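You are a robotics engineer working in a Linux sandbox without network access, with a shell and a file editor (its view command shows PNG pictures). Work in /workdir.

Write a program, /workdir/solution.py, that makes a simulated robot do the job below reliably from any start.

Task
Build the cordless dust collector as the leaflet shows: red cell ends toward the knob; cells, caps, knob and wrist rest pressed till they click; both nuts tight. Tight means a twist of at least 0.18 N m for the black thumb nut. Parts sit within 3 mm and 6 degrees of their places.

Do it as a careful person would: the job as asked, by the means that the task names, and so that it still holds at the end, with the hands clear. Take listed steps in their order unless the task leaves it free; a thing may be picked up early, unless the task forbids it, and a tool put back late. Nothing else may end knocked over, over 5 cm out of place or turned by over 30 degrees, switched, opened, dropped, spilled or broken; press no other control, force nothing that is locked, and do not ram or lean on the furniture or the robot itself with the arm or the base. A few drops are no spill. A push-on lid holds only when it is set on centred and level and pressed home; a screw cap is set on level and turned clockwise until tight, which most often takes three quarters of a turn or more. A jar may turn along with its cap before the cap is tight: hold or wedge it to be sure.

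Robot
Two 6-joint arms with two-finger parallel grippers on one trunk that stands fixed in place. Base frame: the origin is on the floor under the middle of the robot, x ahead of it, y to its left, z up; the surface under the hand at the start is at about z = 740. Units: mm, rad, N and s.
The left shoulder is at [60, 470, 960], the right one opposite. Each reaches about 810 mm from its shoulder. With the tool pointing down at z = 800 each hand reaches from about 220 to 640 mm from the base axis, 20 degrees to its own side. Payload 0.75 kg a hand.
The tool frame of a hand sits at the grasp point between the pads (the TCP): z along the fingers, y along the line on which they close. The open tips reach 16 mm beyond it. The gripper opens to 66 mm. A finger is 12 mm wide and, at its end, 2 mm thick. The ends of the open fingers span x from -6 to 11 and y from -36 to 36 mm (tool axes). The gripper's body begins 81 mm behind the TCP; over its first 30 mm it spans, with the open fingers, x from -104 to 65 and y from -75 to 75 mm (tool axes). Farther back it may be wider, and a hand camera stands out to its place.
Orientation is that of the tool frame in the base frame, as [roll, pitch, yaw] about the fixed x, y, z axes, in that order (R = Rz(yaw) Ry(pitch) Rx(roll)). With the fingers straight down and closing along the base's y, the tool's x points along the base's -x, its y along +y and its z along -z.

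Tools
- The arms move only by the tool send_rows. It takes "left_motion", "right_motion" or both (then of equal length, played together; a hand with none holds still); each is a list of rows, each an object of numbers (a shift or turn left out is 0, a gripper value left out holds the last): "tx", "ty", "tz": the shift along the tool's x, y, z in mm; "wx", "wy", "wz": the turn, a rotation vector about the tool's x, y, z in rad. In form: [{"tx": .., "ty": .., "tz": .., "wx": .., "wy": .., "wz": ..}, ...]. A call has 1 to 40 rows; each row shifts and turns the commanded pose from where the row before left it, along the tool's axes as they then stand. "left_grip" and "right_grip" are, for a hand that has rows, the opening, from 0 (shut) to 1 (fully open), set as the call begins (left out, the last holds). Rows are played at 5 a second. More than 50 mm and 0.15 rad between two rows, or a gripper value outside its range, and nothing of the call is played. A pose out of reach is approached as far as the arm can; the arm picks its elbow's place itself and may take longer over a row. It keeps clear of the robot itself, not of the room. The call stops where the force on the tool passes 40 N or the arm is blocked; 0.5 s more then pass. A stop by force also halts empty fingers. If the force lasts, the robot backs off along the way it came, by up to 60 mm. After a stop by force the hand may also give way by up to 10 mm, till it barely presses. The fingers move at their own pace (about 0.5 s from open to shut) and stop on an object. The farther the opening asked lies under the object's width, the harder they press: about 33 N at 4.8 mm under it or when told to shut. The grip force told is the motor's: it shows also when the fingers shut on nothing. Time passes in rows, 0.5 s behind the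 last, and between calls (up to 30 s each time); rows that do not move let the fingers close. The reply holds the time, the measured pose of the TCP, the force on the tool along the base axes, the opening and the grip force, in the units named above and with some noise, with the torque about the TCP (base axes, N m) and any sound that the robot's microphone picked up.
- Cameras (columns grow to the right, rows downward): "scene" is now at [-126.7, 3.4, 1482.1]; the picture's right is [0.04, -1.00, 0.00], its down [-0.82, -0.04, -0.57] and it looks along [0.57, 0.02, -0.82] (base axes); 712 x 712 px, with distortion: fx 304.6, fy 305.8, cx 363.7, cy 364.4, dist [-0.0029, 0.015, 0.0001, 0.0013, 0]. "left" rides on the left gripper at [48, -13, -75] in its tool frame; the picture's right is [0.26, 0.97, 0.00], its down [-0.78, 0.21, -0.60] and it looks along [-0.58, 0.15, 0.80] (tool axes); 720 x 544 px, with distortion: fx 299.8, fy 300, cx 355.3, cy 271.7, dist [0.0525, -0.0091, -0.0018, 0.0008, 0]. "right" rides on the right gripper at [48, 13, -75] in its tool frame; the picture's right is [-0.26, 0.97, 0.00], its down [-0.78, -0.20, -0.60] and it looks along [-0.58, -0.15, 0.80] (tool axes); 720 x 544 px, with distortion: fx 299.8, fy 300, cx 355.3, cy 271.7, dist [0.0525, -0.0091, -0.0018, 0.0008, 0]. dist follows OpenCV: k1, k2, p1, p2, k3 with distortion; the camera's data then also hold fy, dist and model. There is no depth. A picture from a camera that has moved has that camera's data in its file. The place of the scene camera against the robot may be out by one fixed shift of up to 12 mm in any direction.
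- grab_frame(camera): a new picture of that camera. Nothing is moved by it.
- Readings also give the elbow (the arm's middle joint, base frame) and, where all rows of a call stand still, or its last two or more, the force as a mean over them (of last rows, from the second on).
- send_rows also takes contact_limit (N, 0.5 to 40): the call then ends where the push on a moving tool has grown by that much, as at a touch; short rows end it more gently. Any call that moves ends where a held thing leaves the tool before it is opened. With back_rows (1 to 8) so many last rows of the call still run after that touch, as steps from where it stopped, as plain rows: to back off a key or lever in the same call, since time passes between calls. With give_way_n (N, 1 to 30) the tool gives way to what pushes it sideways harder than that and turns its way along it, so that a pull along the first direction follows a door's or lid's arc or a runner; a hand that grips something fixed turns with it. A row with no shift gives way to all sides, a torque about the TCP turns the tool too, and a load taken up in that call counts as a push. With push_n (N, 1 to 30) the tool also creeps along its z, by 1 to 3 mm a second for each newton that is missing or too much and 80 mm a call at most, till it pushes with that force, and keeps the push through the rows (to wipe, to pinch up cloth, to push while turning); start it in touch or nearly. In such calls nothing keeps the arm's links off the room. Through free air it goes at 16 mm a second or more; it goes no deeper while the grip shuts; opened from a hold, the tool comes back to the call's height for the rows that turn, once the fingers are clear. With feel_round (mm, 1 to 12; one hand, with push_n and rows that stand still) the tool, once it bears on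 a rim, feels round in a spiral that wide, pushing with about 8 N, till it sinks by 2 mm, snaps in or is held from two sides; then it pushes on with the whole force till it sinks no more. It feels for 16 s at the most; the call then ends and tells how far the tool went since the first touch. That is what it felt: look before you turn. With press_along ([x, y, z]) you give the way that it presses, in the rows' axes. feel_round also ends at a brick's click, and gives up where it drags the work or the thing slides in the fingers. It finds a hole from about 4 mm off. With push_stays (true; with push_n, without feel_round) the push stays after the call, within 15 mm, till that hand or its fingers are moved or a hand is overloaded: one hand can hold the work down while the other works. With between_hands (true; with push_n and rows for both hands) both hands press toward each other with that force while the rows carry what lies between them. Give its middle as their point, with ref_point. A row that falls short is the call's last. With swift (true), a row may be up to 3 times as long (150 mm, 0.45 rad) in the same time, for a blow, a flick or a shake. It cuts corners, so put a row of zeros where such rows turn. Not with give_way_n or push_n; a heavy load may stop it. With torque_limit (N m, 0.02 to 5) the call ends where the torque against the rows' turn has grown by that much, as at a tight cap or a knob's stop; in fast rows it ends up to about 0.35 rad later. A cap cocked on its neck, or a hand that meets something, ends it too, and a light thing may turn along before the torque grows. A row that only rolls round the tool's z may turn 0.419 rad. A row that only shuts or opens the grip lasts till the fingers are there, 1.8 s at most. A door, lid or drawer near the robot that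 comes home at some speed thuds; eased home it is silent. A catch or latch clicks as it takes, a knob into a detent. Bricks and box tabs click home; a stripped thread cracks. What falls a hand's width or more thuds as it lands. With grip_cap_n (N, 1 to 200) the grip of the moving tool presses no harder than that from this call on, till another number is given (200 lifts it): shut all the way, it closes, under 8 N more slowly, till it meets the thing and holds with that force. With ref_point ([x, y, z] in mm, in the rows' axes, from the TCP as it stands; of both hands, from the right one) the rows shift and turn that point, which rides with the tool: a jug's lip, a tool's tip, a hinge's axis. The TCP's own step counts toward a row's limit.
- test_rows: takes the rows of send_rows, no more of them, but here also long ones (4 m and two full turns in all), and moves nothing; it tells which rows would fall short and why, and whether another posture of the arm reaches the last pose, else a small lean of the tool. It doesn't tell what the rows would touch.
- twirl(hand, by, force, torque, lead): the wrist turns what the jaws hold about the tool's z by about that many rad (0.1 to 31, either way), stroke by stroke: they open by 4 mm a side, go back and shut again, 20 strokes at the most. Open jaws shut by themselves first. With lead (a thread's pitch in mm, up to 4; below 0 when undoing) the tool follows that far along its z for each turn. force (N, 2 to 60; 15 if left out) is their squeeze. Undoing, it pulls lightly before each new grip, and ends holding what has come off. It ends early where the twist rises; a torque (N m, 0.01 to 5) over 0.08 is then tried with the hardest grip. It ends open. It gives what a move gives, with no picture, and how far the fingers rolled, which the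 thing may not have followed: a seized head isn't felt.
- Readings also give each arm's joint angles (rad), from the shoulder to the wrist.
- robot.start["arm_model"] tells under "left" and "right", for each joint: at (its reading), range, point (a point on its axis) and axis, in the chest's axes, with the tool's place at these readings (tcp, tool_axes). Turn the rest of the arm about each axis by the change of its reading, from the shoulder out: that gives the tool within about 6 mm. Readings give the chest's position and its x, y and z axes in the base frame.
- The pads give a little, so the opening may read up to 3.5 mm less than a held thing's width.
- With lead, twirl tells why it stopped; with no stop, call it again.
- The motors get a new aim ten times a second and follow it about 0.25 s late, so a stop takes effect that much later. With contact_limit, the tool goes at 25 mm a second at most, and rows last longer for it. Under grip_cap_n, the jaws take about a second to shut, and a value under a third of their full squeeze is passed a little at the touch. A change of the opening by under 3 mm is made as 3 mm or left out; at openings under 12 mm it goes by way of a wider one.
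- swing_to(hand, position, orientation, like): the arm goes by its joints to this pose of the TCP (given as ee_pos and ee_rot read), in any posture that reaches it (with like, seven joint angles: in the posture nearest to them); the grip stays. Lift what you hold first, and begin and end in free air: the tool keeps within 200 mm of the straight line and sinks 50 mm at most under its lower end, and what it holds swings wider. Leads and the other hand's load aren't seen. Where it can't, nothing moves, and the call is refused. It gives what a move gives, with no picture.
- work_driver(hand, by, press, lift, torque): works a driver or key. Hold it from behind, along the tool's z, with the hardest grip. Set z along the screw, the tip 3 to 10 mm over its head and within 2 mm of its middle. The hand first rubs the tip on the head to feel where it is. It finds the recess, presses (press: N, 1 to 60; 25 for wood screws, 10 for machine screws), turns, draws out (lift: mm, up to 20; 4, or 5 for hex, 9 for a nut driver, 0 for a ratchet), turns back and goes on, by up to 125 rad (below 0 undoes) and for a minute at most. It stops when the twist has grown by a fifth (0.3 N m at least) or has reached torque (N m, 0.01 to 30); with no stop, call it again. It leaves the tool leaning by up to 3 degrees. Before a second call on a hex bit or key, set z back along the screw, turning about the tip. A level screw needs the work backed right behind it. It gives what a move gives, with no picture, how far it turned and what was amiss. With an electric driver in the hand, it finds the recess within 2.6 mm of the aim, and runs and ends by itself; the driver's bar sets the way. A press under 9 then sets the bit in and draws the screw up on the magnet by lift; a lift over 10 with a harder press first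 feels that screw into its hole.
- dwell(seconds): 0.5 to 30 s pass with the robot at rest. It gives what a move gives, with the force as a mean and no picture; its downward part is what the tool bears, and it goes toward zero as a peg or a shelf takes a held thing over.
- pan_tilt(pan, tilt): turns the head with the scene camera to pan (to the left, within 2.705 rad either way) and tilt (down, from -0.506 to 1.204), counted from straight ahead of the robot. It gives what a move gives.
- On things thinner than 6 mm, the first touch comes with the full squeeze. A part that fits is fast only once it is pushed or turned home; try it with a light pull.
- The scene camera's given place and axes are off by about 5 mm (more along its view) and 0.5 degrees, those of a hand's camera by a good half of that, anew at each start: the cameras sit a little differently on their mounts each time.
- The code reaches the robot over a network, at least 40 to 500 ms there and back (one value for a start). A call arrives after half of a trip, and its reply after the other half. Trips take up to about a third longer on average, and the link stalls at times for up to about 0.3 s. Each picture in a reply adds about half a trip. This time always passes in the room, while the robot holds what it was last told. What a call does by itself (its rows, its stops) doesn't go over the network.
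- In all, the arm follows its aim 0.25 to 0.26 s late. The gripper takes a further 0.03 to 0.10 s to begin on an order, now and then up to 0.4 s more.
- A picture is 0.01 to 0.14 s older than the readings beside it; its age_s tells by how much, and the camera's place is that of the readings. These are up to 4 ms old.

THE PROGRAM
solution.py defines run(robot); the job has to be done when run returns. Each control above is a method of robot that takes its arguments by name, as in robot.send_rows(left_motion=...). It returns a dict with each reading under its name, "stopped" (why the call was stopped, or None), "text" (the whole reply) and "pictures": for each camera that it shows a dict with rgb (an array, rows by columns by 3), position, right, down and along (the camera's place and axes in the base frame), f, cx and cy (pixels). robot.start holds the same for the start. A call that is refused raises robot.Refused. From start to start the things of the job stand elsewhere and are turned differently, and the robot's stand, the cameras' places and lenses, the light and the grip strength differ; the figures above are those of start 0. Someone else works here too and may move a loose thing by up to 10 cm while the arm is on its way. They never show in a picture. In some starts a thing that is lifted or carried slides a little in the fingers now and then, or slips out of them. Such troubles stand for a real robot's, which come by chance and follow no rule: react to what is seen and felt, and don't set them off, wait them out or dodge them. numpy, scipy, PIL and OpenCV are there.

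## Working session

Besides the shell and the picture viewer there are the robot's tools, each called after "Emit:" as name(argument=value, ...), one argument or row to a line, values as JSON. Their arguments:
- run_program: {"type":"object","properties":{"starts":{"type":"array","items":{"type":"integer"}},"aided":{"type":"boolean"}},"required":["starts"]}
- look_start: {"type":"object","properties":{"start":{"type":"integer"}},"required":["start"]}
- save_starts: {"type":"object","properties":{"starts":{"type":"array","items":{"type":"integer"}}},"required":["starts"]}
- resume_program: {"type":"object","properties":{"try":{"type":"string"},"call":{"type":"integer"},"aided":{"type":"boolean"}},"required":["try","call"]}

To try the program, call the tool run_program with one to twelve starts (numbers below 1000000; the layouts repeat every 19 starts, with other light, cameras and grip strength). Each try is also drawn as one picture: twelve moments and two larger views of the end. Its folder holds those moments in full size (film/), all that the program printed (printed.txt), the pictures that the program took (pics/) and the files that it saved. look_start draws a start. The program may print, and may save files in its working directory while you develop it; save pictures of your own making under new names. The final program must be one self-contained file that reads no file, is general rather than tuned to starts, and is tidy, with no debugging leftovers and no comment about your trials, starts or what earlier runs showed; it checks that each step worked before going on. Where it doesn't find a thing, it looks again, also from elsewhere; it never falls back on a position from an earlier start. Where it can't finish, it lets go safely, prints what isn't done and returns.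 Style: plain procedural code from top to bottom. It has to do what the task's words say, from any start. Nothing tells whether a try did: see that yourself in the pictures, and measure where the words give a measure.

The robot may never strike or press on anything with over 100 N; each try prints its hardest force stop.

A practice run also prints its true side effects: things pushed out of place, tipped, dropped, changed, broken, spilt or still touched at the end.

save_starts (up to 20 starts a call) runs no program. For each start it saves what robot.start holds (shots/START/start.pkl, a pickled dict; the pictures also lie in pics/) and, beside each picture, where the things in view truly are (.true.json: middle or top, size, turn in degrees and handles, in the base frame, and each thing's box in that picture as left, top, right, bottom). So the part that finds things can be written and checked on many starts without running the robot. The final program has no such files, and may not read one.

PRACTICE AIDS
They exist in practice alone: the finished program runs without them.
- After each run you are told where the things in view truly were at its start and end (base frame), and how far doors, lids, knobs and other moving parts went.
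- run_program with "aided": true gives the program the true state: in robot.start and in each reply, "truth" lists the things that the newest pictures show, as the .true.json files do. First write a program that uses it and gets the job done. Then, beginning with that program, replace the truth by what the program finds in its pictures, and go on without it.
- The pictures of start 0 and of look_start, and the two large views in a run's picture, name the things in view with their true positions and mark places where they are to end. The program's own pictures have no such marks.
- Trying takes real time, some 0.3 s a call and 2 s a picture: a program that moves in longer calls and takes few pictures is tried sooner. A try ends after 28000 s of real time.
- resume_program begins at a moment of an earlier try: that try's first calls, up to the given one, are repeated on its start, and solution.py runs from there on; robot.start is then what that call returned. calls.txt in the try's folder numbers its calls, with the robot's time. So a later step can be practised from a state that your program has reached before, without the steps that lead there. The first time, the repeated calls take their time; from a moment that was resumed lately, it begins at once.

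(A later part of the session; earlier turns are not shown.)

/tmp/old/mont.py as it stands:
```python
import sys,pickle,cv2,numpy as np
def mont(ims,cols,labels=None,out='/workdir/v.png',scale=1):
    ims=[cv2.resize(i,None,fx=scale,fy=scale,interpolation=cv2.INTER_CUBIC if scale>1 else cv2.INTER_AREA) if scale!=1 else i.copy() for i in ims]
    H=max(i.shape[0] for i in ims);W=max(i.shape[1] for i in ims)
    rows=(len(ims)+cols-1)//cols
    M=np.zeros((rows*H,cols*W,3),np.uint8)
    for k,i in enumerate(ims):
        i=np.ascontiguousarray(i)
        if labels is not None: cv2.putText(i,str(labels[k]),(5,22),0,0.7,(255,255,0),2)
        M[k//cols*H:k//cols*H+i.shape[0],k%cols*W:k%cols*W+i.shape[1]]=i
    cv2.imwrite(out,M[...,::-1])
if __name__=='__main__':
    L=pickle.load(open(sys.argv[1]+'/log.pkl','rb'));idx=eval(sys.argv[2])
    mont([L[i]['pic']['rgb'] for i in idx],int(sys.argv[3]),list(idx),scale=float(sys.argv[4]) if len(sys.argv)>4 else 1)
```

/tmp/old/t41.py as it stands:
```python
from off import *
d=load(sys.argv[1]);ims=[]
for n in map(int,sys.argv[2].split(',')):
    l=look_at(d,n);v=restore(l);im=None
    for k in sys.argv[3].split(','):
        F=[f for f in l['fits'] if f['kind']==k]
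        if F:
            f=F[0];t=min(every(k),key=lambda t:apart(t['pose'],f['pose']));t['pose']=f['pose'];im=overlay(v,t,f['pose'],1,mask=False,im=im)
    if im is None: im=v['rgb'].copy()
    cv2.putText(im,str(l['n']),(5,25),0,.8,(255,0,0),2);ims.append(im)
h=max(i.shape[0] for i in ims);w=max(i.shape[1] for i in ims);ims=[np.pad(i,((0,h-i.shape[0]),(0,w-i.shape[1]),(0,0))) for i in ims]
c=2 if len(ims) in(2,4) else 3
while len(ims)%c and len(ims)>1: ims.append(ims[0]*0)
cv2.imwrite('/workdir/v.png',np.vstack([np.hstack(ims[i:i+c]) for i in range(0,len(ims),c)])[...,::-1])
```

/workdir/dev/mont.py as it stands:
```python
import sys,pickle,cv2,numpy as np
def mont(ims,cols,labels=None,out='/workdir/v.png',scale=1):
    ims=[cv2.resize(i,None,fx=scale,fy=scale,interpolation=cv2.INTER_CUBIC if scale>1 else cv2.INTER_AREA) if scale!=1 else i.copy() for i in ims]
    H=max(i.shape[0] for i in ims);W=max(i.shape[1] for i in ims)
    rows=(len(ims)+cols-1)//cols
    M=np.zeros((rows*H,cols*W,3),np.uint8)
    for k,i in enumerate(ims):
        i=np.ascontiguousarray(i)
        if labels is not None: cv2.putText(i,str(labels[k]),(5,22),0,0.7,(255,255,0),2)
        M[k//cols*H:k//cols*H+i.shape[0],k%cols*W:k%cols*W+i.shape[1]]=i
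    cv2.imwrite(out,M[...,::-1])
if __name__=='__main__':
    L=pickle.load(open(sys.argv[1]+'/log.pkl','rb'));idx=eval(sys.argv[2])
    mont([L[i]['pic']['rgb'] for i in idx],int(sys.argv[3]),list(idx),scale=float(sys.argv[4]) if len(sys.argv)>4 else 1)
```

Emit:
run_program(
  starts=[60,62,64,65,67,68,69,70,74,76,80,82],
)

```text
start 60: the program ran to its end; ended at 1544 s after 783 calls; force stops 0; side effects: none; picture: runs/041_start60/film.png
truly, at the start (base frame, mm): collector base middle [414.0, 76.0, 793.0], turned 5.0 degrees; fan rotor middle [607.0, -77.0, 749.0], turned -83.0 degrees; fan rotor middle [644.0, -281.0, 749.0], turned -57.0 degrees; fan rotor middle [547.0, -347.0, 753.0], turned -90.0 degrees; fan housing middle [545.0, 338.0, 780.0], turned -90.0 degrees; pleated filter middle [433.0, 338.0, 764.0], turned -90.0 degrees; collector grille middle [325.0, 338.0, 760.0], turned -90.0 degrees; rotor cap middle [472.0, -152.0, 751.0], turned -90.0 degrees; rotor cap middle [472.0, -195.0, 751.0], turned -90.0 degrees; rotor cap middle [472.0, -238.0, 751.0], turned -90.0 degrees; battery cell middle [400.0, -172.0, 757.0], turned -90.0 degrees; battery cell middle [400.0, -260.0, 757.0], turned -90.0 degrees; battery cell middle [497.0, -437.0, 749.0], turned -25.0 degrees; black thumb nut middle [427.0, -340.0, 751.0], turned -33.0 degrees; black thumb nut middle [370.0, -337.0, 751.0], turned 82.0 degrees; wrist rest middle [312.0, -260.0, 767.0], turned -90.0 degrees
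truly, at the end (base frame, mm): collector base middle [368.0, 6.0, 793.0], turned 1.0 degrees; fan housing middle [348.0, 45.0, 796.0], turned 1.0 degrees; pleated filter middle [348.0, 45.0, 818.0], turned 1.0 degrees; collector grille middle [349.0, 46.0, 840.0], turned 1.0 degrees; black thumb nut middle [461.0, 47.0, 842.0], turned -15.0 degrees; black thumb nut middle [236.0, 43.0, 842.0], turned 117.0 degrees; wrist rest middle [351.0, -49.0, 783.0], turned -179.0 degrees; speed knob middle [495.0, -46.0, 771.0], turned -92.0 degrees; beige collector part tray middle [433.0, 338.0, 746.0], turned -90.0 degrees
441 Trying again: the fingers did not get down beside the nut.
780 The dust collector is built.

start 62: the program ran to its end; ended at 1397 s after 851 calls; force stops 0; side effects: none; picture: runs/041_start62/film.png
truly, at the start (base frame, mm): collector base middle [479.0, 121.0, 793.0], turned 7.0 degrees; fan rotor middle [588.0, -147.0, 753.0], turned -4.0 degrees; fan rotor middle [695.0, -209.0, 749.0], turned -163.0 degrees; fan rotor middle [597.0, -297.0, 753.0], turned -90.0 degrees; fan housing middle [603.0, 405.0, 780.0], turned -91.0 degrees; pleated filter middle [491.0, 406.0, 764.0], turned -91.0 degrees; collector grille middle [383.0, 407.0, 760.0], turned -91.0 degrees; rotor cap middle [522.0, -102.0, 751.0], turned -90.0 degrees; rotor cap middle [522.0, -145.0, 751.0], turned -90.0 degrees; rotor cap middle [522.0, -188.0, 751.0], turned -90.0 degrees; battery cell middle [450.0, -122.0, 757.0], turned -90.0 degrees; battery cell middle [451.0, -210.0, 757.0], turned -90.0 degrees; battery cell middle [429.0, -305.0, 753.0], turned -135.0 degrees; black thumb nut middle [514.0, -252.0, 751.0], turned 28.0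 degrees; black thumb nut middle [581.0, -367.0, 747.0], turned -29.0 degrees; wrist rest middle [362.0, -210.0, 767.0], turned -90.0 degrees
truly, at the end (base frame, mm): collector base middle [419.0, 34.0, 793.0], turned 6.0 degrees; fan housing middle [396.0, 72.0, 796.0], turned -174.0 degrees; pleated filter middle [397.0, 71.0, 818.0], turned 7.0 degrees; collector grille middle [398.0, 71.0, 840.0], turned 6.0 degrees; black thumb nut middle [509.0, 84.0, 842.0], turned 54.0 degrees; black thumb nut middle [285.0, 59.0, 842.0], turned -48.0 degrees; wrist rest middle [407.0, -22.0, 783.0], turned -173.0 degrees; speed knob middle [550.0, -6.0, 771.0], turned 19.0 degrees; beige collector part tray middle [491.0, 406.0, 746.0], turned -91.0 degrees
105 Trying again: the fingers did not get down beside the rotor.
848 The dust collector is built.

start 64: the program ran to its end; ended at 1309 s after 723 calls; force stops 0; side effects: none; picture: runs/041_start64/film.png
truly, at the start (base frame, mm): collector base middle [450.0, -49.0, 793.0], turned -89.0 degrees; fan rotor middle [613.0, -266.0, 753.0], turned -92.0 degrees; fan rotor middle [611.0, -354.0, 753.0], turned -92.0 degrees; fan rotor middle [608.0, -442.0, 753.0], turned -92.0 degrees; fan housing middle [603.0, 264.0, 780.0], turned -89.0 degrees; pleated filter middle [491.0, 262.0, 764.0], turned -89.0 degrees; collector grille middle [383.0, 260.0, 760.0], turned -89.0 degrees; rotor cap middle [539.0, -245.0, 751.0], turned -92.0 degrees; rotor cap middle [538.0, -288.0, 751.0], turned -92.0 degrees; rotor cap middle [536.0, -331.0, 751.0], turned -92.0 degrees; battery cell middle [467.0, -263.0, 757.0], turned -92.0 degrees; battery cell middle [464.0, -351.0, 757.0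], turned -92.0 degrees; battery cell middle [434.0, -517.0, 749.0], turned 178.0 degrees; black thumb nut middle [535.0, -375.0, 751.0], turned -92.0 degrees; black thumb nut middle [510.0, -425.0, 751.0], turned -69.0 degrees; wrist rest middle [376.0, -349.0, 767.0], turned -92.0 degrees
truly, at the end (base frame, mm): collector base middle [385.0, -49.0, 793.0], turned -84.0 degrees; fan housing middle [422.0, -27.0, 796.0], turned -83.0 degrees; pleated filter middle [422.0, -26.0, 818.0], turned -83.0 degrees; collector grille middle [423.0, -26.0, 840.0], turned -83.0 degrees; black thumb nut middle [410.0, 85.0, 842.0], turned -80.0 degrees; black thumb nut middle [434.0, -128.0, 849.0], turned -21.0 degrees; wrist rest middle [329.0, -37.0, 783.0], turned -83.0 degrees; speed knob middle [345.0, -180.0, 771.0], turned -138.0 degrees; blue collector part tray middle [492.0, -351.0, 749.0], turned -91.0 degrees
595 Trying again: the nut does not show on its stud.
601 Trying again: the nut is not where it was.
609 Trying again: the nut is not where it was.
617 Trying again: the nut is not where it was.
625 Trying again: the nut is not where it was.
633 Trying again: the nut is not where it was.
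643 Trying again: the nut is not where it was.
673 Trying again: the nut does not show on its stud.
679 Trying again: the nut is not where it was.
687 Trying again: the nut is not where it was.
695 Trying again: the nut is not where it was.
713 Trying again: the nut is not in the fingers as it should be.
713 Gave up: the nut is not in the fingers as it should be. Not fitted: nut.

start 65: the program ran to its end; ended at 1255 s after 865 calls; force stops 3, the hardest at 40 N; side effects: none; picture: runs/041_start65/film.png
truly, at the start (base frame, mm): collector base middle [424.0, 141.0, 793.0], turned -163.0 degrees; fan rotor middle [643.0, -118.0, 749.0], turned -10.0 degrees; fan rotor middle [547.0, -159.0, 753.0], turned -90.0 degrees; fan rotor middle [547.0, -247.0, 753.0], turned -90.0 degrees; fan housing middle [538.0, 447.0, 780.0], turned -92.0 degrees; pleated filter middle [426.0, 451.0, 764.0], turned -92.0 degrees; collector grille middle [318.0, 455.0, 760.0], turned -92.0 degrees; rotor cap middle [472.0, -52.0, 751.0], turned -90.0 degrees; rotor cap middle [472.0, -95.0, 751.0], turned -90.0 degrees; rotor cap middle [472.0, -138.0, 751.0], turned -90.0 degrees; battery cell middle [400.0, -72.0, 757.0], turned -90.0 degrees; battery cell middle [400.0, -160.0, 757.0], turned -90.0 degrees; battery cell middle [400.0, -248.0, 757.0], turned -90.0 degrees; black thumb nut middle [472.0, -182.0, 751.0], turned -90.0 degrees; black thumb nut middle [472.0, -225.0, 751.0], turned -90.0 degrees; wrist rest middle [312.0, -160.0, 767.0], turned -90.0 degrees
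truly, at the end (base frame, mm): collector base middle [417.0, 100.0, 793.0], turned -166.0 degrees; fan housing middle [444.0, 65.0, 796.0], turned 14.0 degrees; pleated filter middle [444.0, 66.0, 818.0], turned 15.0 degrees; collector grille middle [444.0, 65.0, 840.0], turned 14.0 degrees; black thumb nut middle [469.0, -182.0, 751.0], turned -90.0 degrees; black thumb nut middle [553.0, 94.0, 846.0], turned 164.0 degrees; wrist rest middle [421.0, 157.0, 783.0], turned -166.0 degrees; speed knob middle [281.0, 121.0, 771.0], turned -75.0 degrees; beige collector part tray middle [426.0, 451.0, 746.0], turned -92.0 degrees
558 Trying again: the fingers did not get down beside the nut.
637 Trying again: the nut does not show on its stud.
643 Trying again: the nut does not show on its stud.
659 Trying again: the base is not where it was.
692 Trying again: the base is not where it was.
719 Trying again: the base is not where it was.
747 Trying again: the base is not where it was.
772 Trying again: the left arm was stopped: stopped in row 4 (left hand): the force on the tool passed its limit at 40 N (the readings are from after the stop); the commanded pose is now the measured one.
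798 Trying again: the base is not where it was.
824 Trying again: the base is not where it was.
850 Trying again: the base is not where it was.
852 Trying again: the left arm was stopped: stopped in row 3 (left hand): the force on the tool passed its limit at 40 N (the readings are from after the stop); the commanded pose is now the measured one.
852 Gave up: the left arm was stopped: stopped in row 3 (left hand): the force on the tool passed its limit at 40 N (the readings are from after the stop); the commanded pose is now the measured one. Not fitted: nut.

start 67: the program ran to its end; ended at 1756 s after 984 calls; force stops 0; side effects: none; picture: runs/041_start67/film.png
truly, at the start (base frame, mm): collector base middle [533.0, -11.0, 793.0], turned -1.0 degrees; fan rotor middle [746.0, -387.0, 749.0], turned -169.0 degrees; fan rotor middle [649.0, -306.0, 753.0], turned -5.0 degrees; fan rotor middle [647.0, -447.0, 753.0], turned -90.0 degrees; fan housing middle [652.0, 250.0, 780.0], turned -94.0 degrees; pleated filter middle [540.0, 258.0, 764.0], turned -94.0 degrees; collector grille middle [433.0, 265.0, 760.0], turned -94.0 degrees; rotor cap middle [572.0, -252.0, 751.0], turned -90.0 degrees; rotor cap middle [572.0, -295.0, 751.0], turned -90.0 degrees; rotor cap middle [572.0, -338.0, 751.0], turned -90.0 degrees; battery cell middle [500.0, -272.0, 757.0], turned -90.0 degrees; battery cell middle [500.0, -360.0, 757.0], turned -90.0 degrees; battery cell middle [500.0, -448.0, 757.0], turned -90.0 degrees; black thumb nut middle [572.0, -382.0, 751.0], turned -90.0 degrees; black thumb nut middle [549.0, -438.0, 751.0], turned 170.0 degrees; wrist rest middle [412.0, -360.0, 767.0], turned -90.0 degrees
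truly, at the end (base frame, mm): collector base middle [488.0, 17.0, 793.0], turned 6.0 degrees; fan housing middle [465.0, 55.0, 796.0], turned -174.0 degrees; pleated filter middle [465.0, 56.0, 818.0], turned 6.0 degrees; collector grille middle [465.0, 55.0, 840.0], turned 6.0 degrees; black thumb nut middle [578.0, 67.0, 842.0], turned -36.0 degrees; black thumb nut middle [354.0, 43.0, 842.0], turned -153.0 degrees; wrist rest middle [476.0, -38.0, 783.0], turned -174.0 degrees; blue collector part tray middle [527.0, -362.0, 749.0], turned -90.0 degrees
516 Trying again: the fingers did not get down beside the nut.
981 The dust collector is built.

start 68: the program ran to its end; ended at 874 s after 322 calls; force stops 0; side effects: none; picture: runs/041_start68/film.png
truly, at the start (base frame, mm): collector base middle [485.0, 38.0, 793.0], turned 91.0 degrees; fan rotor middle [647.0, -171.0, 753.0], turned -90.0 degrees; fan rotor middle [647.0, -259.0, 753.0], turned -90.0 degrees; fan rotor middle [647.0, -347.0, 753.0], turned -90.0 degrees; fan housing middle [646.0, 374.0, 780.0], turned -85.0 degrees; pleated filter middle [541.0, 315.0, 763.0], turned 87.0 degrees; collector grille middle [426.0, 357.0, 760.0], turned -85.0 degrees; rotor cap middle [572.0, -152.0, 751.0], turned -90.0 degrees; rotor cap middle [572.0, -195.0, 751.0], turned -90.0 degrees; rotor cap middle [572.0, -238.0, 751.0], turned -90.0 degrees; battery cell middle [500.0, -172.0, 757.0], turned -90.0 degrees; battery cell middle [500.0, -260.0, 757.0], turned -90.0 degrees; battery cell middle [511.0, -357.0, 753.0], turned -35.0 degrees; black thumb nut middle [572.0, -282.0, 751.0], turned -90.0 degrees; black thumb nut middle [609.0, -419.0, 747.0],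 turned 37.0 degrees; wrist rest middle [412.0, -260.0, 767.0], turned -90.0 degrees
truly, at the end (base frame, mm): collector base middle [485.0, 38.0, 793.0], turned 91.0 degrees; fan rotor middle [647.0, -171.0, 753.0], turned -90.0 degrees; fan rotor middle [647.0, -259.0, 753.0], turned -90.0 degrees; fan rotor middle [647.0, -347.0, 753.0], turned -90.0 degrees; fan housing middle [646.0, 374.0, 780.0], turned -85.0 degrees; pleated filter middle [541.0, 315.0, 763.0], turned 87.0 degrees; collector grille middle [426.0, 357.0, 760.0], turned -85.0 degrees; rotor cap middle [572.0, -152.0, 751.0], turned -90.0 degrees; rotor cap middle [572.0, -195.0, 751.0], turned -90.0 degrees; rotor cap middle [572.0, -238.0, 751.0], turned -90.0 degrees; battery cell middle [500.0, -172.0, 757.0], turned -90.0 degrees; battery cell middle [500.0, -260.0, 757.0], turned -90.0 degrees; battery cell middle [511.0, -357.0, 753.0], turned -35.0 degrees; black thumb nut middle [572.0, -282.0, 751.0], turned -90.0 degrees; black thumb nut middle [609.0, -419.0, 747.0], turned 37.0 degrees; wrist rest middle [412.0, -260.0, 767.0], turned -90.0 degrees
24 Trying again: the left camera could not make out the base.
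50 Trying again: the left camera could not make out the base.
76 Trying again: the left camera could not make out the base.
104 Trying again: the left camera could not make out the base.
132 Trying again: the left camera could not make out the base.
158 Trying again: the left camera could not make out the base.
186 Trying again: the left camera could not make out the base.
214 Trying again: the left camera could not make out the base.
240 Trying again: the left camera could not make out the base.
266 Trying again: the left camera could not make out the base.
292 Trying again: the left camera could not make out the base.
320 Trying again: the left camera could not make out the base.
320 Gave up: the left camera could not make out the base. Not fitted: rotor, cap, cell, knob, rest, housing, filter, grille, nut.

start 69: the program ran to its end; ended at 1585 s after 843 calls; force stops 0; side effects: none; picture: runs/041_start69/film.png
truly, at the start (base frame, mm): collector base middle [442.0, -28.0, 793.0], turned 4.0 degrees; fan rotor middle [700.0, -345.0, 749.0], turned 95.0 degrees; fan rotor middle [597.0, -309.0, 753.0], turned -90.0 degrees; fan rotor middle [597.0, -397.0, 753.0], turned -90.0 degrees; fan housing middle [599.0, 316.0, 780.0], turned -89.0 degrees; pleated filter middle [487.0, 313.0, 764.0], turned -89.0 degrees; collector grille middle [379.0, 310.0, 760.0], turned -89.0 degrees; rotor cap middle [522.0, -202.0, 751.0], turned -90.0 degrees; rotor cap middle [522.0, -245.0, 751.0], turned -90.0 degrees; rotor cap middle [522.0, -288.0, 751.0], turned -90.0 degrees; battery cell middle [450.0, -222.0, 757.0], turned -90.0 degrees; battery cell middle [450.0, -310.0, 757.0], turned -90.0 degrees; battery cell middle [450.0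, -398.0, 757.0], turned -90.0 degrees; black thumb nut middle [513.0, -358.0, 751.0], turned -51.0 degrees; black thumb nut middle [393.0, -469.0, 747.0], turned 22.0 degrees; wrist rest middle [362.0, -310.0, 767.0], turned -90.0 degrees
truly, at the end (base frame, mm): collector base middle [441.0, 35.0, 793.0], turned 24.0 degrees; fan housing middle [408.0, 64.0, 796.0], turned -156.0 degrees; pleated filter middle [408.0, 65.0, 818.0], turned 24.0 degrees; collector grille middle [408.0, 63.0, 840.0], turned 24.0 degrees; black thumb nut middle [511.0, 110.0, 842.0], turned 19.0 degrees; black thumb nut middle [306.0, 18.0, 842.0], turned 9.0 degrees; wrist rest middle [447.0, -22.0, 783.0], turned -156.0 degrees
109 Trying again: the rotor is not home.
501 Trying again: the nut is not where it was.
840 The dust collector is built.

start 70: the program ran to its end; ended at 1563 s after 832 calls; force stops 0; side effects: none; picture: runs/041_start70/film.png
truly, at the start (base frame, mm): collector base middle [450.0, 100.0, 793.0], turned -90.0 degrees; fan rotor middle [648.0, -253.0, 749.0], turned 151.0 degrees; fan rotor middle [562.0, -111.0, 753.0], turned -14.0 degrees; fan rotor middle [547.0, -297.0, 753.0], turned -90.0 degrees; fan housing middle [548.0, 413.0, 780.0], turned -87.0 degrees; pleated filter middle [436.0, 406.0, 764.0], turned -87.0 degrees; collector grille middle [328.0, 400.0, 760.0], turned -87.0 degrees; rotor cap middle [472.0, -102.0, 751.0], turned -90.0 degrees; rotor cap middle [472.0, -145.0, 751.0], turned -90.0 degrees; rotor cap middle [472.0, -188.0, 751.0], turned -90.0 degrees; battery cell middle [400.0, -122.0, 757.0], turned -90.0 degrees; battery cell middle [401.0, -210.0, 757.0], turned -90.0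 degrees; battery cell middle [401.0, -298.0, 757.0], turned -90.0 degrees; black thumb nut middle [358.0, -368.0, 747.0], turned -167.0 degrees; black thumb nut middle [504.0, -366.0, 747.0], turned 104.0 degrees; wrist rest middle [312.0, -210.0, 767.0], turned -90.0 degrees
truly, at the end (base frame, mm): collector base middle [339.0, 80.0, 793.0], turned -80.0 degrees; fan housing middle [376.0, 103.0, 796.0], turned -80.0 degrees; pleated filter middle [377.0, 103.0, 818.0], turned -80.0 degrees; collector grille middle [375.0, 105.0, 840.0], turned -80.0 degrees; black thumb nut middle [356.0, 215.0, 842.0], turned -168.0 degrees; black thumb nut middle [394.0, -7.0, 842.0], turned 43.0 degrees; wrist rest middle [283.0, 88.0, 783.0], turned -80.0 degrees; speed knob middle [307.0, -54.0, 771.0], turned -138.0 degrees; beige collector part tray middle [436.0, 406.0, 746.0], turned -87.0 degrees
305 Trying again: the fingers did not shut on the cell.
493 Trying again: the fingers did not get down beside the nut.
653 Trying again: the fingers did not get down beside the nut.
668 Trying again: the fingers did not get down beside the nut.
684 Trying again: the fingers did not get down beside the nut.
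829 The dust collector is built.

start 74: the program ran to its end; ended at 1622 s after 774 calls; force stops 0; side effects: none; picture: runs/041_start74/film.png
truly, at the start (base frame, mm): collector base middle [447.0, 83.0, 793.0], turned -24.0 degrees; fan rotor middle [642.0, -181.0, 749.0], turned 5.0 degrees; fan rotor middle [547.0, -209.0, 753.0], turned -90.0 degrees; fan rotor middle [547.0, -297.0, 753.0], turned -90.0 degrees; fan housing middle [537.0, 379.0, 780.0], turned -94.0 degrees; pleated filter middle [425.0, 388.0, 764.0], turned -94.0 degrees; collector grille middle [317.0, 396.0, 760.0], turned -94.0 degrees; rotor cap middle [472.0, -102.0, 751.0], turned -90.0 degrees; rotor cap middle [472.0, -145.0, 751.0], turned -90.0 degrees; rotor cap middle [472.0, -188.0, 751.0], turned -90.0 degrees; battery cell middle [400.0, -122.0, 757.0], turned -90.0 degrees; battery cell middle [400.0, -210.0, 757.0], turned -90.0 degrees; battery cell middle [401.0, -298.0, 757.0], turned -90.0 degrees; black thumb nut middle [429.0, -370.0, 747.0], turned -114.0 degrees; black thumb nut middle [472.0, -275.0, 751.0], turned -90.0 degrees; wrist rest middle [312.0, -210.0, 767.0], turned -90.0 degrees
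truly, at the end (base frame, mm): collector base middle [360.0, 37.0, 793.0], turned 6.0 degrees; fan housing middle [338.0, 74.0, 796.0], turned 6.0 degrees; pleated filter middle [339.0, 73.0, 818.0], turned 5.0 degrees; collector grille middle [338.0, 75.0, 840.0], turned 6.0 degrees; black thumb nut middle [226.0, 63.0, 842.0], turned -118.0 degrees; black thumb nut middle [450.0, 86.0, 842.0], turned -57.0 degrees; wrist rest middle [347.0, -19.0, 783.0], turned -174.0 degrees; speed knob middle [491.0, -4.0, 771.0], turned 20.0 degrees; beige collector part tray middle [425.0, 388.0, 746.0], turned -94.0 degrees
74 Trying again: the rotor is not home.
142 Trying again: the fingers did not shut on the rotor.
150 Trying again: the rotor is not where it was.
771 The dust collector is built.

start 76: the program ran to its end; ended at 1210 s after 704 calls; force stops 0; side effects: none; picture: runs/041_start76/film.png
truly, at the start (base frame, mm): collector base middle [431.0, 62.0, 793.0], turned -88.0 degrees; fan rotor middle [539.0, -160.0, 753.0], turned -90.0 degrees; fan rotor middle [538.0, -248.0, 753.0], turned -90.0 degrees; fan rotor middle [538.0, -336.0, 753.0], turned -90.0 degrees; fan housing middle [543.0, 372.0, 780.0], turned -88.0 degrees; pleated filter middle [431.0, 368.0, 764.0], turned -88.0 degrees; collector grille middle [323.0, 365.0, 760.0], turned -88.0 degrees; rotor cap middle [464.0, -140.0, 751.0], turned -90.0 degrees; rotor cap middle [464.0, -183.0, 751.0], turned -90.0 degrees; rotor cap middle [463.0, -227.0, 751.0], turned -90.0 degrees; battery cell middle [392.0, -160.0, 757.0], turned -90.0 degrees; battery cell middle [392.0, -248.0, 757.0], turned -90.0 degrees; battery cell middle [459.0, -413.0, 749.0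], turned 8.0 degrees; black thumb nut middle [366.0, -366.0, 751.0], turned -24.0 degrees; black thumb nut middle [463.0, -313.0, 751.0], turned -90.0 degrees; wrist rest middle [303.0, -247.0, 767.0], turned -90.0 degrees
truly, at the end (base frame, mm): collector base middle [335.0, 45.0, 793.0], turned -79.0 degrees; fan housing middle [372.0, 70.0, 796.0], turned -79.0 degrees; pleated filter middle [373.0, 70.0, 818.0], turned -79.0 degrees; collector grille middle [370.0, 70.0, 840.0], turned -79.0 degrees; black thumb nut middle [393.0, -40.0, 842.0], turned -15.0 degrees; black thumb nut middle [349.0, 181.0, 842.0], turned -76.0 degrees; wrist rest middle [279.0, 53.0, 783.0], turned -79.0 degrees; speed knob middle [307.0, -89.0, 771.0], turned -47.0 degrees; beige collector part tray middle [431.0, 368.0, 746.0], turned -88.0 degrees
394 Trying again: the grille is not where it was.
701 The dust collector is built.

start 80: the program ran to its end; ended at 1572 s after 960 calls; force stops 0; side effects: none; picture: runs/041_start80/film.png
truly, at the start (base frame, mm): collector base middle [464.0, -9.0, 793.0], turned -169.0 degrees; fan rotor middle [616.0, -185.0, 749.0], turned 61.0 degrees; fan rotor middle [696.0, -333.0, 749.0], turned -77.0 degrees; fan rotor middle [597.0, -447.0, 753.0], turned -90.0 degrees; fan housing middle [592.0, 260.0, 780.0], turned -90.0 degrees; pleated filter middle [480.0, 260.0, 764.0], turned -90.0 degrees; collector grille middle [372.0, 260.0, 760.0], turned -90.0 degrees; rotor cap middle [522.0, -252.0, 751.0], turned -90.0 degrees; rotor cap middle [522.0, -295.0, 751.0], turned -90.0 degrees; rotor cap middle [522.0, -338.0, 751.0], turned -90.0 degrees; battery cell middle [450.0, -272.0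, 757.0], turned -90.0 degrees; battery cell middle [450.0, -360.0, 757.0], turned -90.0 degrees; battery cell middle [450.0, -448.0, 757.0], turned -90.0 degrees; black thumb nut middle [522.0, -382.0, 751.0], turned -90.0 degrees; black thumb nut middle [491.0, -518.0, 747.0], turned 147.0 degrees; wrist rest middle [362.0, -360.0, 767.0], turned -90.0 degrees
truly, at the end (base frame, mm): collector base middle [434.0, 1.0, 793.0], turned 173.0 degrees; fan housing middle [447.0, -41.0, 796.0], turned 173.0 degrees; pleated filter middle [448.0, -42.0, 818.0], turned 173.0 degrees; collector grille middle [447.0, -41.0, 840.0], turned 173.0 degrees; black thumb nut middle [559.0, -54.0, 842.0], turned -107.0 degrees; black thumb nut middle [336.0, -28.0, 842.0], turned -142.0 degrees; wrist rest middle [458.0, 52.0, 783.0], turned 173.0 degrees; speed knob middle [315.0, 69.0, 771.0], turned 7.0 degrees; blue collector part tray middle [480.0, -361.0, 749.0], turned -90.0 degrees
98 Trying again: the rotor is not where it was.
515 Trying again: a pose is out of reach.
705 Trying again: the fingers did not get down beside the nut.
957 The dust collector is built.

start 82: the program ran to its end; ended at 1502 s after 856 calls; force stops 0; side effects: none; picture: runs/041_start82/film.png
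truly, at the start (base frame, mm): collector base middle [488.0, 145.0, 793.0], turned -86.0 degrees; fan rotor middle [694.0, -142.0, 749.0], turned -99.0 degrees; fan rotor middle [597.0, -159.0, 753.0], turned -90.0 degrees; fan rotor middle [597.0, -247.0, 753.0], turned -90.0 degrees; fan housing middle [593.0, 448.0, 780.0], turned -92.0 degrees; pleated filter middle [481.0, 453.0, 764.0], turned -92.0 degrees; collector grille middle [373.0, 457.0, 760.0], turned -92.0 degrees; rotor cap middle [522.0, -52.0, 751.0], turned -90.0 degrees; rotor cap middle [522.0, -95.0, 751.0], turned -90.0 degrees; rotor cap middle [522.0, -138.0, 751.0], turned -90.0 degrees; battery cell middle [450.0, -72.0, 757.0], turned -90.0 degrees; battery cell middle [450.0, -160.0, 757.0], turned -90.0 degrees; battery cell middle [450.0, -248.0, 757.0], turned -90.0 degrees; black thumb nut middle [522.0, -182.0, 751.0], turned -90.0 degrees; black thumb nut middle [522.0, -225.0, 751.0], turned -90.0 degrees; wrist rest middle [362.0, -160.0, 767.0], turned -90.0 degrees
truly, at the end (base frame, mm): collector base middle [379.0, 152.0, 793.0], turned -94.0 degrees; fan housing middle [421.0, 166.0, 796.0], turned 86.0 degrees; pleated filter middle [421.0, 166.0, 818.0], turned 86.0 degrees; collector grille middle [421.0, 166.0, 840.0], turned 86.0 degrees; black thumb nut middle [413.0, 55.0, 842.0], turned -93.0 degrees; black thumb nut middle [428.0, 279.0, 842.0], turned 178.0 degrees; wrist rest middle [327.0, 173.0, 783.0], turned -94.0 degrees; speed knob middle [317.0, 30.0, 771.0], turned 62.0 degrees; beige collector part tray middle [481.0, 453.0, 746.0], turned -92.0 degrees
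853 The dust collector is built.
```

```bash
cd /workdir; ls runs | grep 041; sed -n '/PLAN nut/,$p' runs/041_start64/trace.txt | cut -c1-220 | head -120
```

```text
041_start60
041_start62
041_start64
041_start65
041_start67
041_start68
041_start69
041_start70
041_start74
041_start76
041_start80
041_start82
PLAN nut cost 1.6 right lean 21 along 0 [531.2 -375.1] ->  [-130.5 40.0] call 427 t 668.6
 grasp 437 [-0.1 0.0 0.6 -0.1 0.0 -0.0] 24.3
  base 0.82/69 [-0.1 2.3 1.5 0.1 -0.0 -0.4]
  push 5 449 [1.2 1.1 11.9] -> [1.1 1.4 11.8] F [-3.0 -3.0 8.4]
  TEXT 450 the right : [-2.8, -4.1, -6.5] | row 3 (right hand): sank
  push 4 453 [-1.2 -1.4 5.1] -> [-1.2 -1.3 5.0] F [3.4 4.8 14.7]
STROKE left 0 5.670000000000001
 grasp 464 [-1.3 -0.8 -0.2 0.1 0.2 -0.0] 24.1
  stroke 466 h 5.6 0.88/45 turned 5.60 False tq 0.11 0.13 moved [0.5 0.1 -1.1] base [383.3 -49.4 -82.9]
 grasp 476 [0.0 -1.4 0.6 -0.2 -0.1 0.0] 24.8
  stroke 478 h 4.7 0.82/41 turned 5.60 False tq 0.16 0.14 moved [0.1 0.5 -1.0] base [383.0 -48.9 -82.8]
 grasp 490 [-1.1 0.4 -1.3 0.2 0.3 0.1] 24.8
  stroke 492 h 3.7 0.78/40 turned 5.60 False tq 0.15 0.12 moved [-0.6 -0.5 -1.2] base [383.4 -48.9 -83.0]
 grasp 503 [0.1 -1.6 -0.3 -0.3 -0.2 -0.3] 24.1
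  stroke 505 h 3.3 0.82/41 turned 5.59 False tq 0.11 0.15 moved [0.3 0.9 -1.0] base [383.6 -48.9 -83.1]
 grasp 516 [-0.4 -0.2 1.1 -0.0 -0.1 0.2] 24.6
  stroke 518 h 1.6 0.76/39 turned 5.61 False tq 0.07 0.1 moved [-0.0 0.1 -1.3] base [383.6 -48.3 -83.1]
 grasp 530 [0.1 -1.0 1.2 -0.4 -0.3 0.1] 24.8
  stroke 532 h 1.0 0.73/37 turned 5.60 False tq 0.13 0.12 moved [0.4 0.4 -1.0] base [383.7 -48.4 -83.3]
 grasp 543 [-0.0 -0.2 0.5 0.1 -0.2 -0.3] 24.4
  TEXT 545 row 27 (left hand): the torque grew by the amount asked
  stroke 545 h -0.4 0.75/39 turned 4.63 True tq 0.13 -0.34 moved [0.7 -0.1 -0.9] base [383.6 -48.0 -83.4]
 grasp 555 [0.2 0.2 0.6 0.1 -0.1 0.1] 24.4
  stroke 563 h -0.5 0.81/42 turned 0.55 True tq 0.46 0.42 0.45 0.33 0.2 0.35 0.58 0.53 moved [0.4 1.6 -2.1] base [383.6 -48.1 -83.4]
CP 565 install nut
PLAN nut cost 0.0 right lean 0 along 0 [504.2 -424.0] ->  [94.5 40.0] call 565 t 998.3
 grasp 573 [0.3 -0.4 -0.3 0.3 -0.2 -0.2] 24.6
  base 0.56/126 [1.0 0.2 0.4 0.0 0.1 -0.0]
  base 0.60/137 [-0.2 -3.0 -0.2 -0.0 -0.1 -0.1]
  push 5 585 [-0.7 0.7 12.4] -> [-1.0 0.3 12.2] F [-4.2 -4.0 6.8]
  TEXT 586 the right : [0.0, 0.1, -0.1]
  base 0.59/128 [-0.5 1.0 2.8 -0.2 0.3 0.1]
  push 4 589 [-0.1 3.4 8.0] -> [0.9 4.3 7.8] F [-8.5 -9.7 27.7]
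STROKE right 0 5.670000000000001
## 595 Trying again: the nut does not show on its stud.
PLAN nut cost 0.0 right lean 0 along 0 [434.7 -133.0] ->  [94.5 40.0] call 599 t 1071.2
 notice 601 nut False 0.56/20 [434.7 -133.0 843.0] [0.0 0.0 0.0] tilt 0.0
## 601 Trying again: the nut is not where it was.
 confirm 607 nut True 0.77/17 [434.7 -133.0 843.0] [-1.9 4.1 -0.6] tilt 0.0
 SEARCHED 607 nut ['[432.8 -128.9 842.4]']
PLAN nut cost 0.0 right lean 0 along 0 [432.8 -128.9] ->  [94.5 40.0] call 607 t 1088.0
 notice 609 nut False 0.51/21 [432.8 -128.9 842.4] [0.0 0.0 0.0] tilt 0.0
## 609 Trying again: the nut is not where it was.
 confirm 615 nut True 0.75/18 [432.8 -128.9 842.4] [-0.2 1.1 0.0] tilt 0.0
 SEARCHED 615 nut ['[432.6 -127.8 842.5]']
PLAN nut cost 0.1 right lean 0 along 0 [432.6 -127.8] ->  [94.5 40.0] call 615 t 1103.9
 notice 617 nut False 0.38/14 [432.6 -127.8 842.5] [0.0 0.0 0.0] tilt 0.0
## 617 Trying again: the nut is not where it was.
 confirm 623 nut True 0.75/18 [432.6 -127.8 842.5] [-0.2 -0.9 -0.0] tilt 0.0
 SEARCHED 623 nut ['[432.4 -128.6 842.4]']
PLAN nut cost 8.0 right lean 0 along 0 [432.4 -128.6] ->  [94.5 40.0] call 623 t 1121.2
 notice 625 nut False 0.56/20 [432.4 -128.6 842.4] [0.0 0.0 0.0] tilt 0.0
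## 625 Trying again: the nut is not where it was.
 confirm 631 nut True 0.75/18 [432.4 -128.6 842.4] [0.2 0.4 -0.1] tilt 0.0
 SEARCHED 631 nut ['[432.6 -128.3 842.3]']
PLAN nut cost 8.1 right lean 0 along 0 [432.6 -128.3] ->  [94.5 40.0] call 631 t 1137.2
 notice 633 nut False 0.51/19 [432.6 -128.3 842.3] [0.0 0.0 0.0] tilt 0.0
## 633 Trying again: the nut is not where it was.
 confirm 639 nut True 0.83/20 [432.6 -128.3 842.3] [-0.0 -0.2 -0.2] tilt 0.0
 SEARCHED 639 nut ['[432.6 -128.5 842.1]']
PLAN nut cost 9.3 right lean 0 along 0 [432.6 -128.5] ->  [94.5 40.0] call 639 t 1154.4
 notice 641 nut True 0.68/27 [432.6 -128.5 842.1] [-1.9 1.2 0.5] tilt 0.0
 notice 643 nut False 0.46/17 [430.7 -127.3 842.5] [0.0 0.0 0.0] tilt 0.0
## 643 Trying again: the nut is not where it was.
 confirm 649 nut True 0.79/19 [430.7 -127.3 842.5] [2.0 -1.3 -0.1] tilt 0.0
 SEARCHED 649 nut ['[432.8 -128.6 842.4]']
PLAN nut cost 9.1 right lean 0 along 0 [432.8 -128.6] ->  [94.5 40.0] call 649 t 1177.5
 notice 651 nut True 0.68/26 [432.8 -128.6 842.4] [-0.9 -0.0 -0.6] tilt 0.0
 grasp 655 [0.0 -0.4 -0.1 0.2 -0.1 0.2] 27.4
  held 0.58/22 [2.4 -0.2 -2.2 0.0 -12.4 -0.1]
  held 0.45/17 [0.0 0.0 -0.2 -0.0 0.4 -0.0]
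  held 0.56/24 [0.1 -0.3 -0.4 0.0 -0.5 -0.0]
  push 5 663 [0.7 0.6 13.8] -> [-0.6 3.2 10.7] F [1.1 3.5 7.7]
  TEXT 664 the right : [-0.2, 1.2, -5.6] | row 3 (right hand): sank
  push 4 667 [-0.7 3.9 4.7] -> [-0.6 3.9 4.6] F [1.0 3.0 14.3]
STROKE right 0 5.670000000000001
## 673 Trying again: the nut does not show on its stud.
PLAN nut cost 0.0 right lean 1 along 0 [434.5 -132.3] ->  [94.5 40.0] call 677 t 1221.7
 notice 679 nut False 0.68/28 [434.5 -132.3 839.6] [0.0 0.0 0.0] tilt 1.0
## 679 Trying again: the nut is not where it was.
 confirm 685 nut True 0.85/22 [434.5 -132.3 839.6] [-0.0 -0.3 0.1] tilt 1.0
 SEARCHED 685 nut ['[434.5 -132.6 839.7]']
PLAN nut cost 0.0 right lean 1 along 0 [434.5 -132.6] ->  [94.5 40.0] call 685 t 1238.4
 notice 687 nut False 0.51/21 [434.5 -132.6 839.7] [0.0 0.0 0.0] tilt 1.0
## 687 Trying again: the nut is not where it was.
 confirm 693 nut True 0.84/21 [434.5 -132.6 839.7] [-0.9 1.0 -2.5] tilt 13.0
 SEARCHED 693 nut ['[433.6 -131.6 837.2]']
PLAN nut cost 0.0 right lean 13 along 0 [433.6 -131.6] ->  [94.5 40.0] call 693 t 1255.0
 notice 695 nut False 0.65/26 [433.6 -131.6 837.2] [0.0 0.0 0.0] tilt 13.0
## 695 Trying again: the nut is not where it was.
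 confirm 701 nut True 0.77/20 [433.6 -131.6 837.2] [-0.0 0.4 -0.3] tilt 13.0
 SEARCHED 701 nut ['[433.6 -131.3 837.0]']
PLAN nut cost 0.1 right lean 13 along 0 [433.6 -131.3] ->  [94.5 40.0] call 701 t 1272.8
 notice 703 nut True 0.68/27 [433.6 -131.3 837.0] [-2.0 -1.0 1.8] tilt 13.0
 grasp 707 [-0.2 -0.1 -2.4 -0.3 0.1 -0.1] 27.1
  held 0.50/24 [-0.5 -0.6 0.6 0.2 0.0 0.0]
  held 0.59/27 [-0.0 0.5 1.8 -1.0 -0.0 0.0]
  base 0.80/128 [1.3 -0.9 -2.0 0.8 0.1 -0.2]
## 713 Trying again: the nut is not in the fingers as it should be.
## 713 Gave up: the nut is not in the fingers as it should be. Not fitted: nut.
CP 723 free_hands
cpu 29.487020846
```

```bash
cd /workdir/dev; cat t41.py; cat t42.py; sed -n '576,596p' ../runs/041_start64/calls.txt | cut -c1-200; python3 t41.py 041_start64 579,581,587,594 nut,base
```

```text
from off import *
ims=[];cache={}
for item in sys.argv[2].split(','):
    run,n=item.split(':') if ':' in item else (sys.argv[1],item);n=int(n)
    d=cache.get(run) or load(run);cache={run:d};room.update(d['room'])
    l=look_at(d,n);v=restore(l);im=None
    for k in sys.argv[3].split(','):
        F=[f for f in l['fits'] if f['kind']==k]
        if F:
            f=max(F,key=lambda f:f['share']*(f['count']>=12));t=min(every(k) or [dict(kind=k,pose=f['pose'])],key=lambda t:apart(t['pose'],f['pose']))
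            if apart(t['pose'],f['pose'])>40: t=dict(kind=k)
            t['pose']=f['pose'];im=overlay(v,t,f['pose'],1,mask=False,im=im)
    if im is None: im=v['rgb'].copy()
    cv2.putText(im,str(l['n']),(5,25),0,.8,(255,0,0),2);ims.append(im)
h=max(i.shape[0] for i in ims);w=max(i.shape[1] for i in ims);ims=[np.pad(i,((0,h-i.shape[0]),(0,w-i.shape[1]),(0,0))) for i in ims]
c=2 if len(ims) in(2,4) else 3
while len(ims)%c and len(ims)>1: ims.append(ims[0]*0)
o=np.vstack([np.hstack(ims[i:i+c]) for i in range(0,len(ims),c)])[...,::-1]
if o.shape[1]>1500: o=cv2.resize(o,None,fx=1500/o.shape[1],fy=1500/o.shape[1],interpolation=cv2.INTER_AREA)
cv2.imwrite('/workdir/v.png',o)
from off import *
d=load(sys.argv[1]);lo,hi=map(int,sys.argv[2:4])
for c in d['calls']:
    if lo<=c['n']<=hi:
        r=c['reply'];h=sys.argv[4]
        print(c['n'],c['name'],{k:v for k,v in c['args'].items() if k not in('position','like','orientation')},r.get('clock'),r.get(h+'_ee_pos'),r.get(h+'_joint angles'),r.get(h+'_opening'),r.get(h+'_wrist_force'),r.get('stopped'))
for p in d['plays']:
    if lo<=p['n']<=hi: print(p['n'],p['q0'],p['aims'][-1],p['trim']*1000)
576 1017.1 s send_rows
577 1020.3 s send_rows
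578 1020.5 s grab_frame
579 1022.3 s send_rows
580 1022.5 s grab_frame
581 1023.9 s send_rows
582 1024.8 s send_rows
583 1025.8 s send_rows
584 1026.9 s send_rows
585 1028.3 s send_rows
586 1045.2 s send_rows
587 1045.4 s grab_frame
588 1047.2 s send_rows
589 1048.6 s send_rows
590 1049.9 s send_rows
591 1051.2 s send_rows
592 1052.4 s send_rows
593 1053.4 s swing_to
594 1059.3 s send_rows
595 1059.5 s grab_frame
596 1061.1 s send_rows
```

```bash
cd /workdir/dev; cat off.py; python3 t41.py 041_start64 578,580,587,595 nut,base
```

```text
import sys,pickle,time,json,glob;sys.path.insert(0,'/workdir/dev')
import build
from mont import mont
exec(compile(build.core(),'core','exec'))
np.set_printoptions(suppress=True,linewidth=170,precision=2)
def newarms():
    for h in HANDS: arms[h]=dict(offset=np.zeros(6),shift=np.zeros(3),mount=MOUNT[h],trim=np.zeros(6))
def overlay(view,thing,pose,sc=1,mask=True,im=None):
    e=outline(view,thing,pose,gap=3)
    if im is None:
        im=cv2.resize(view['rgb'],None,fx=sc,fy=sc,interpolation=cv2.INTER_CUBIC)
        if mask:
            c,_=cv2.findContours(cv2.resize(view['mask'],None,fx=sc,fy=sc),cv2.RETR_LIST,cv2.CHAIN_APPROX_NONE);cv2.drawContours(im,c,-1,(255,255,0),1)
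    if len(e['spots']):
        o,c=find_edges(view,e,2)
        for u,k in zip(e['spots'],c&(abs(o)<1.2)): cv2.circle(im,tuple(np.round((u+.5)*sc-.5).astype(int)),1 if sc>1 else 0,(0,255,0) if k else (255,0,255),-1)
    return im
def load(run):
    p=glob.glob(f'/workdir/runs/{run}*/log.pkl')[0];d=pickle.load(open(p,'rb'));room.update(d['room'])
    fs=sorted(glob.glob(p[:-7]+'pics/*.png'),key=lambda f:int(f.split('/')[-1].split('_')[0]))[-len(d['log']):]
    for l,f in zip(d['log'],fs): l['file']=f;assert l['cam'] in f.split('/')[-1]
    return d
def look_at(d,n): return [l for l in d['log'] if l['n']<=n][-1]
def restore(l):
    v=dict(l['view']);v['rgb']=np.ascontiguousarray(cv2.imread(l['file'])[...,::-1]);v['smooth']=cv2.GaussianBlur(v['rgb'].astype(np.float32),(0,0),0.6)
    arms.clear();arms.update(pickle.loads(pickle.dumps(l['arms'])));things[:]=pickle.loads(pickle.dumps(l['things']));room['misses']=l['misses'];remerge()
    v['mask']=finger_mask(v,arms[v['hand']]['mount'],arms[v['hand']]['opening']) if v['hand'] else np.zeros(v['rgb'].shape[:2],np.uint8)
    for a in arms.values():
        if a['holding'] is not None: a['holding']=min(every(a['holding']['kind']),key=lambda t:apart(t['pose'],a['holding']['pose']))
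    return v
def remerge():
    SHAPES['base']=base_shape()
    if not every('base'): return
    for k,s in every('base')[0].pop('parts',[]): build_in(dict(kind=k),s)
```

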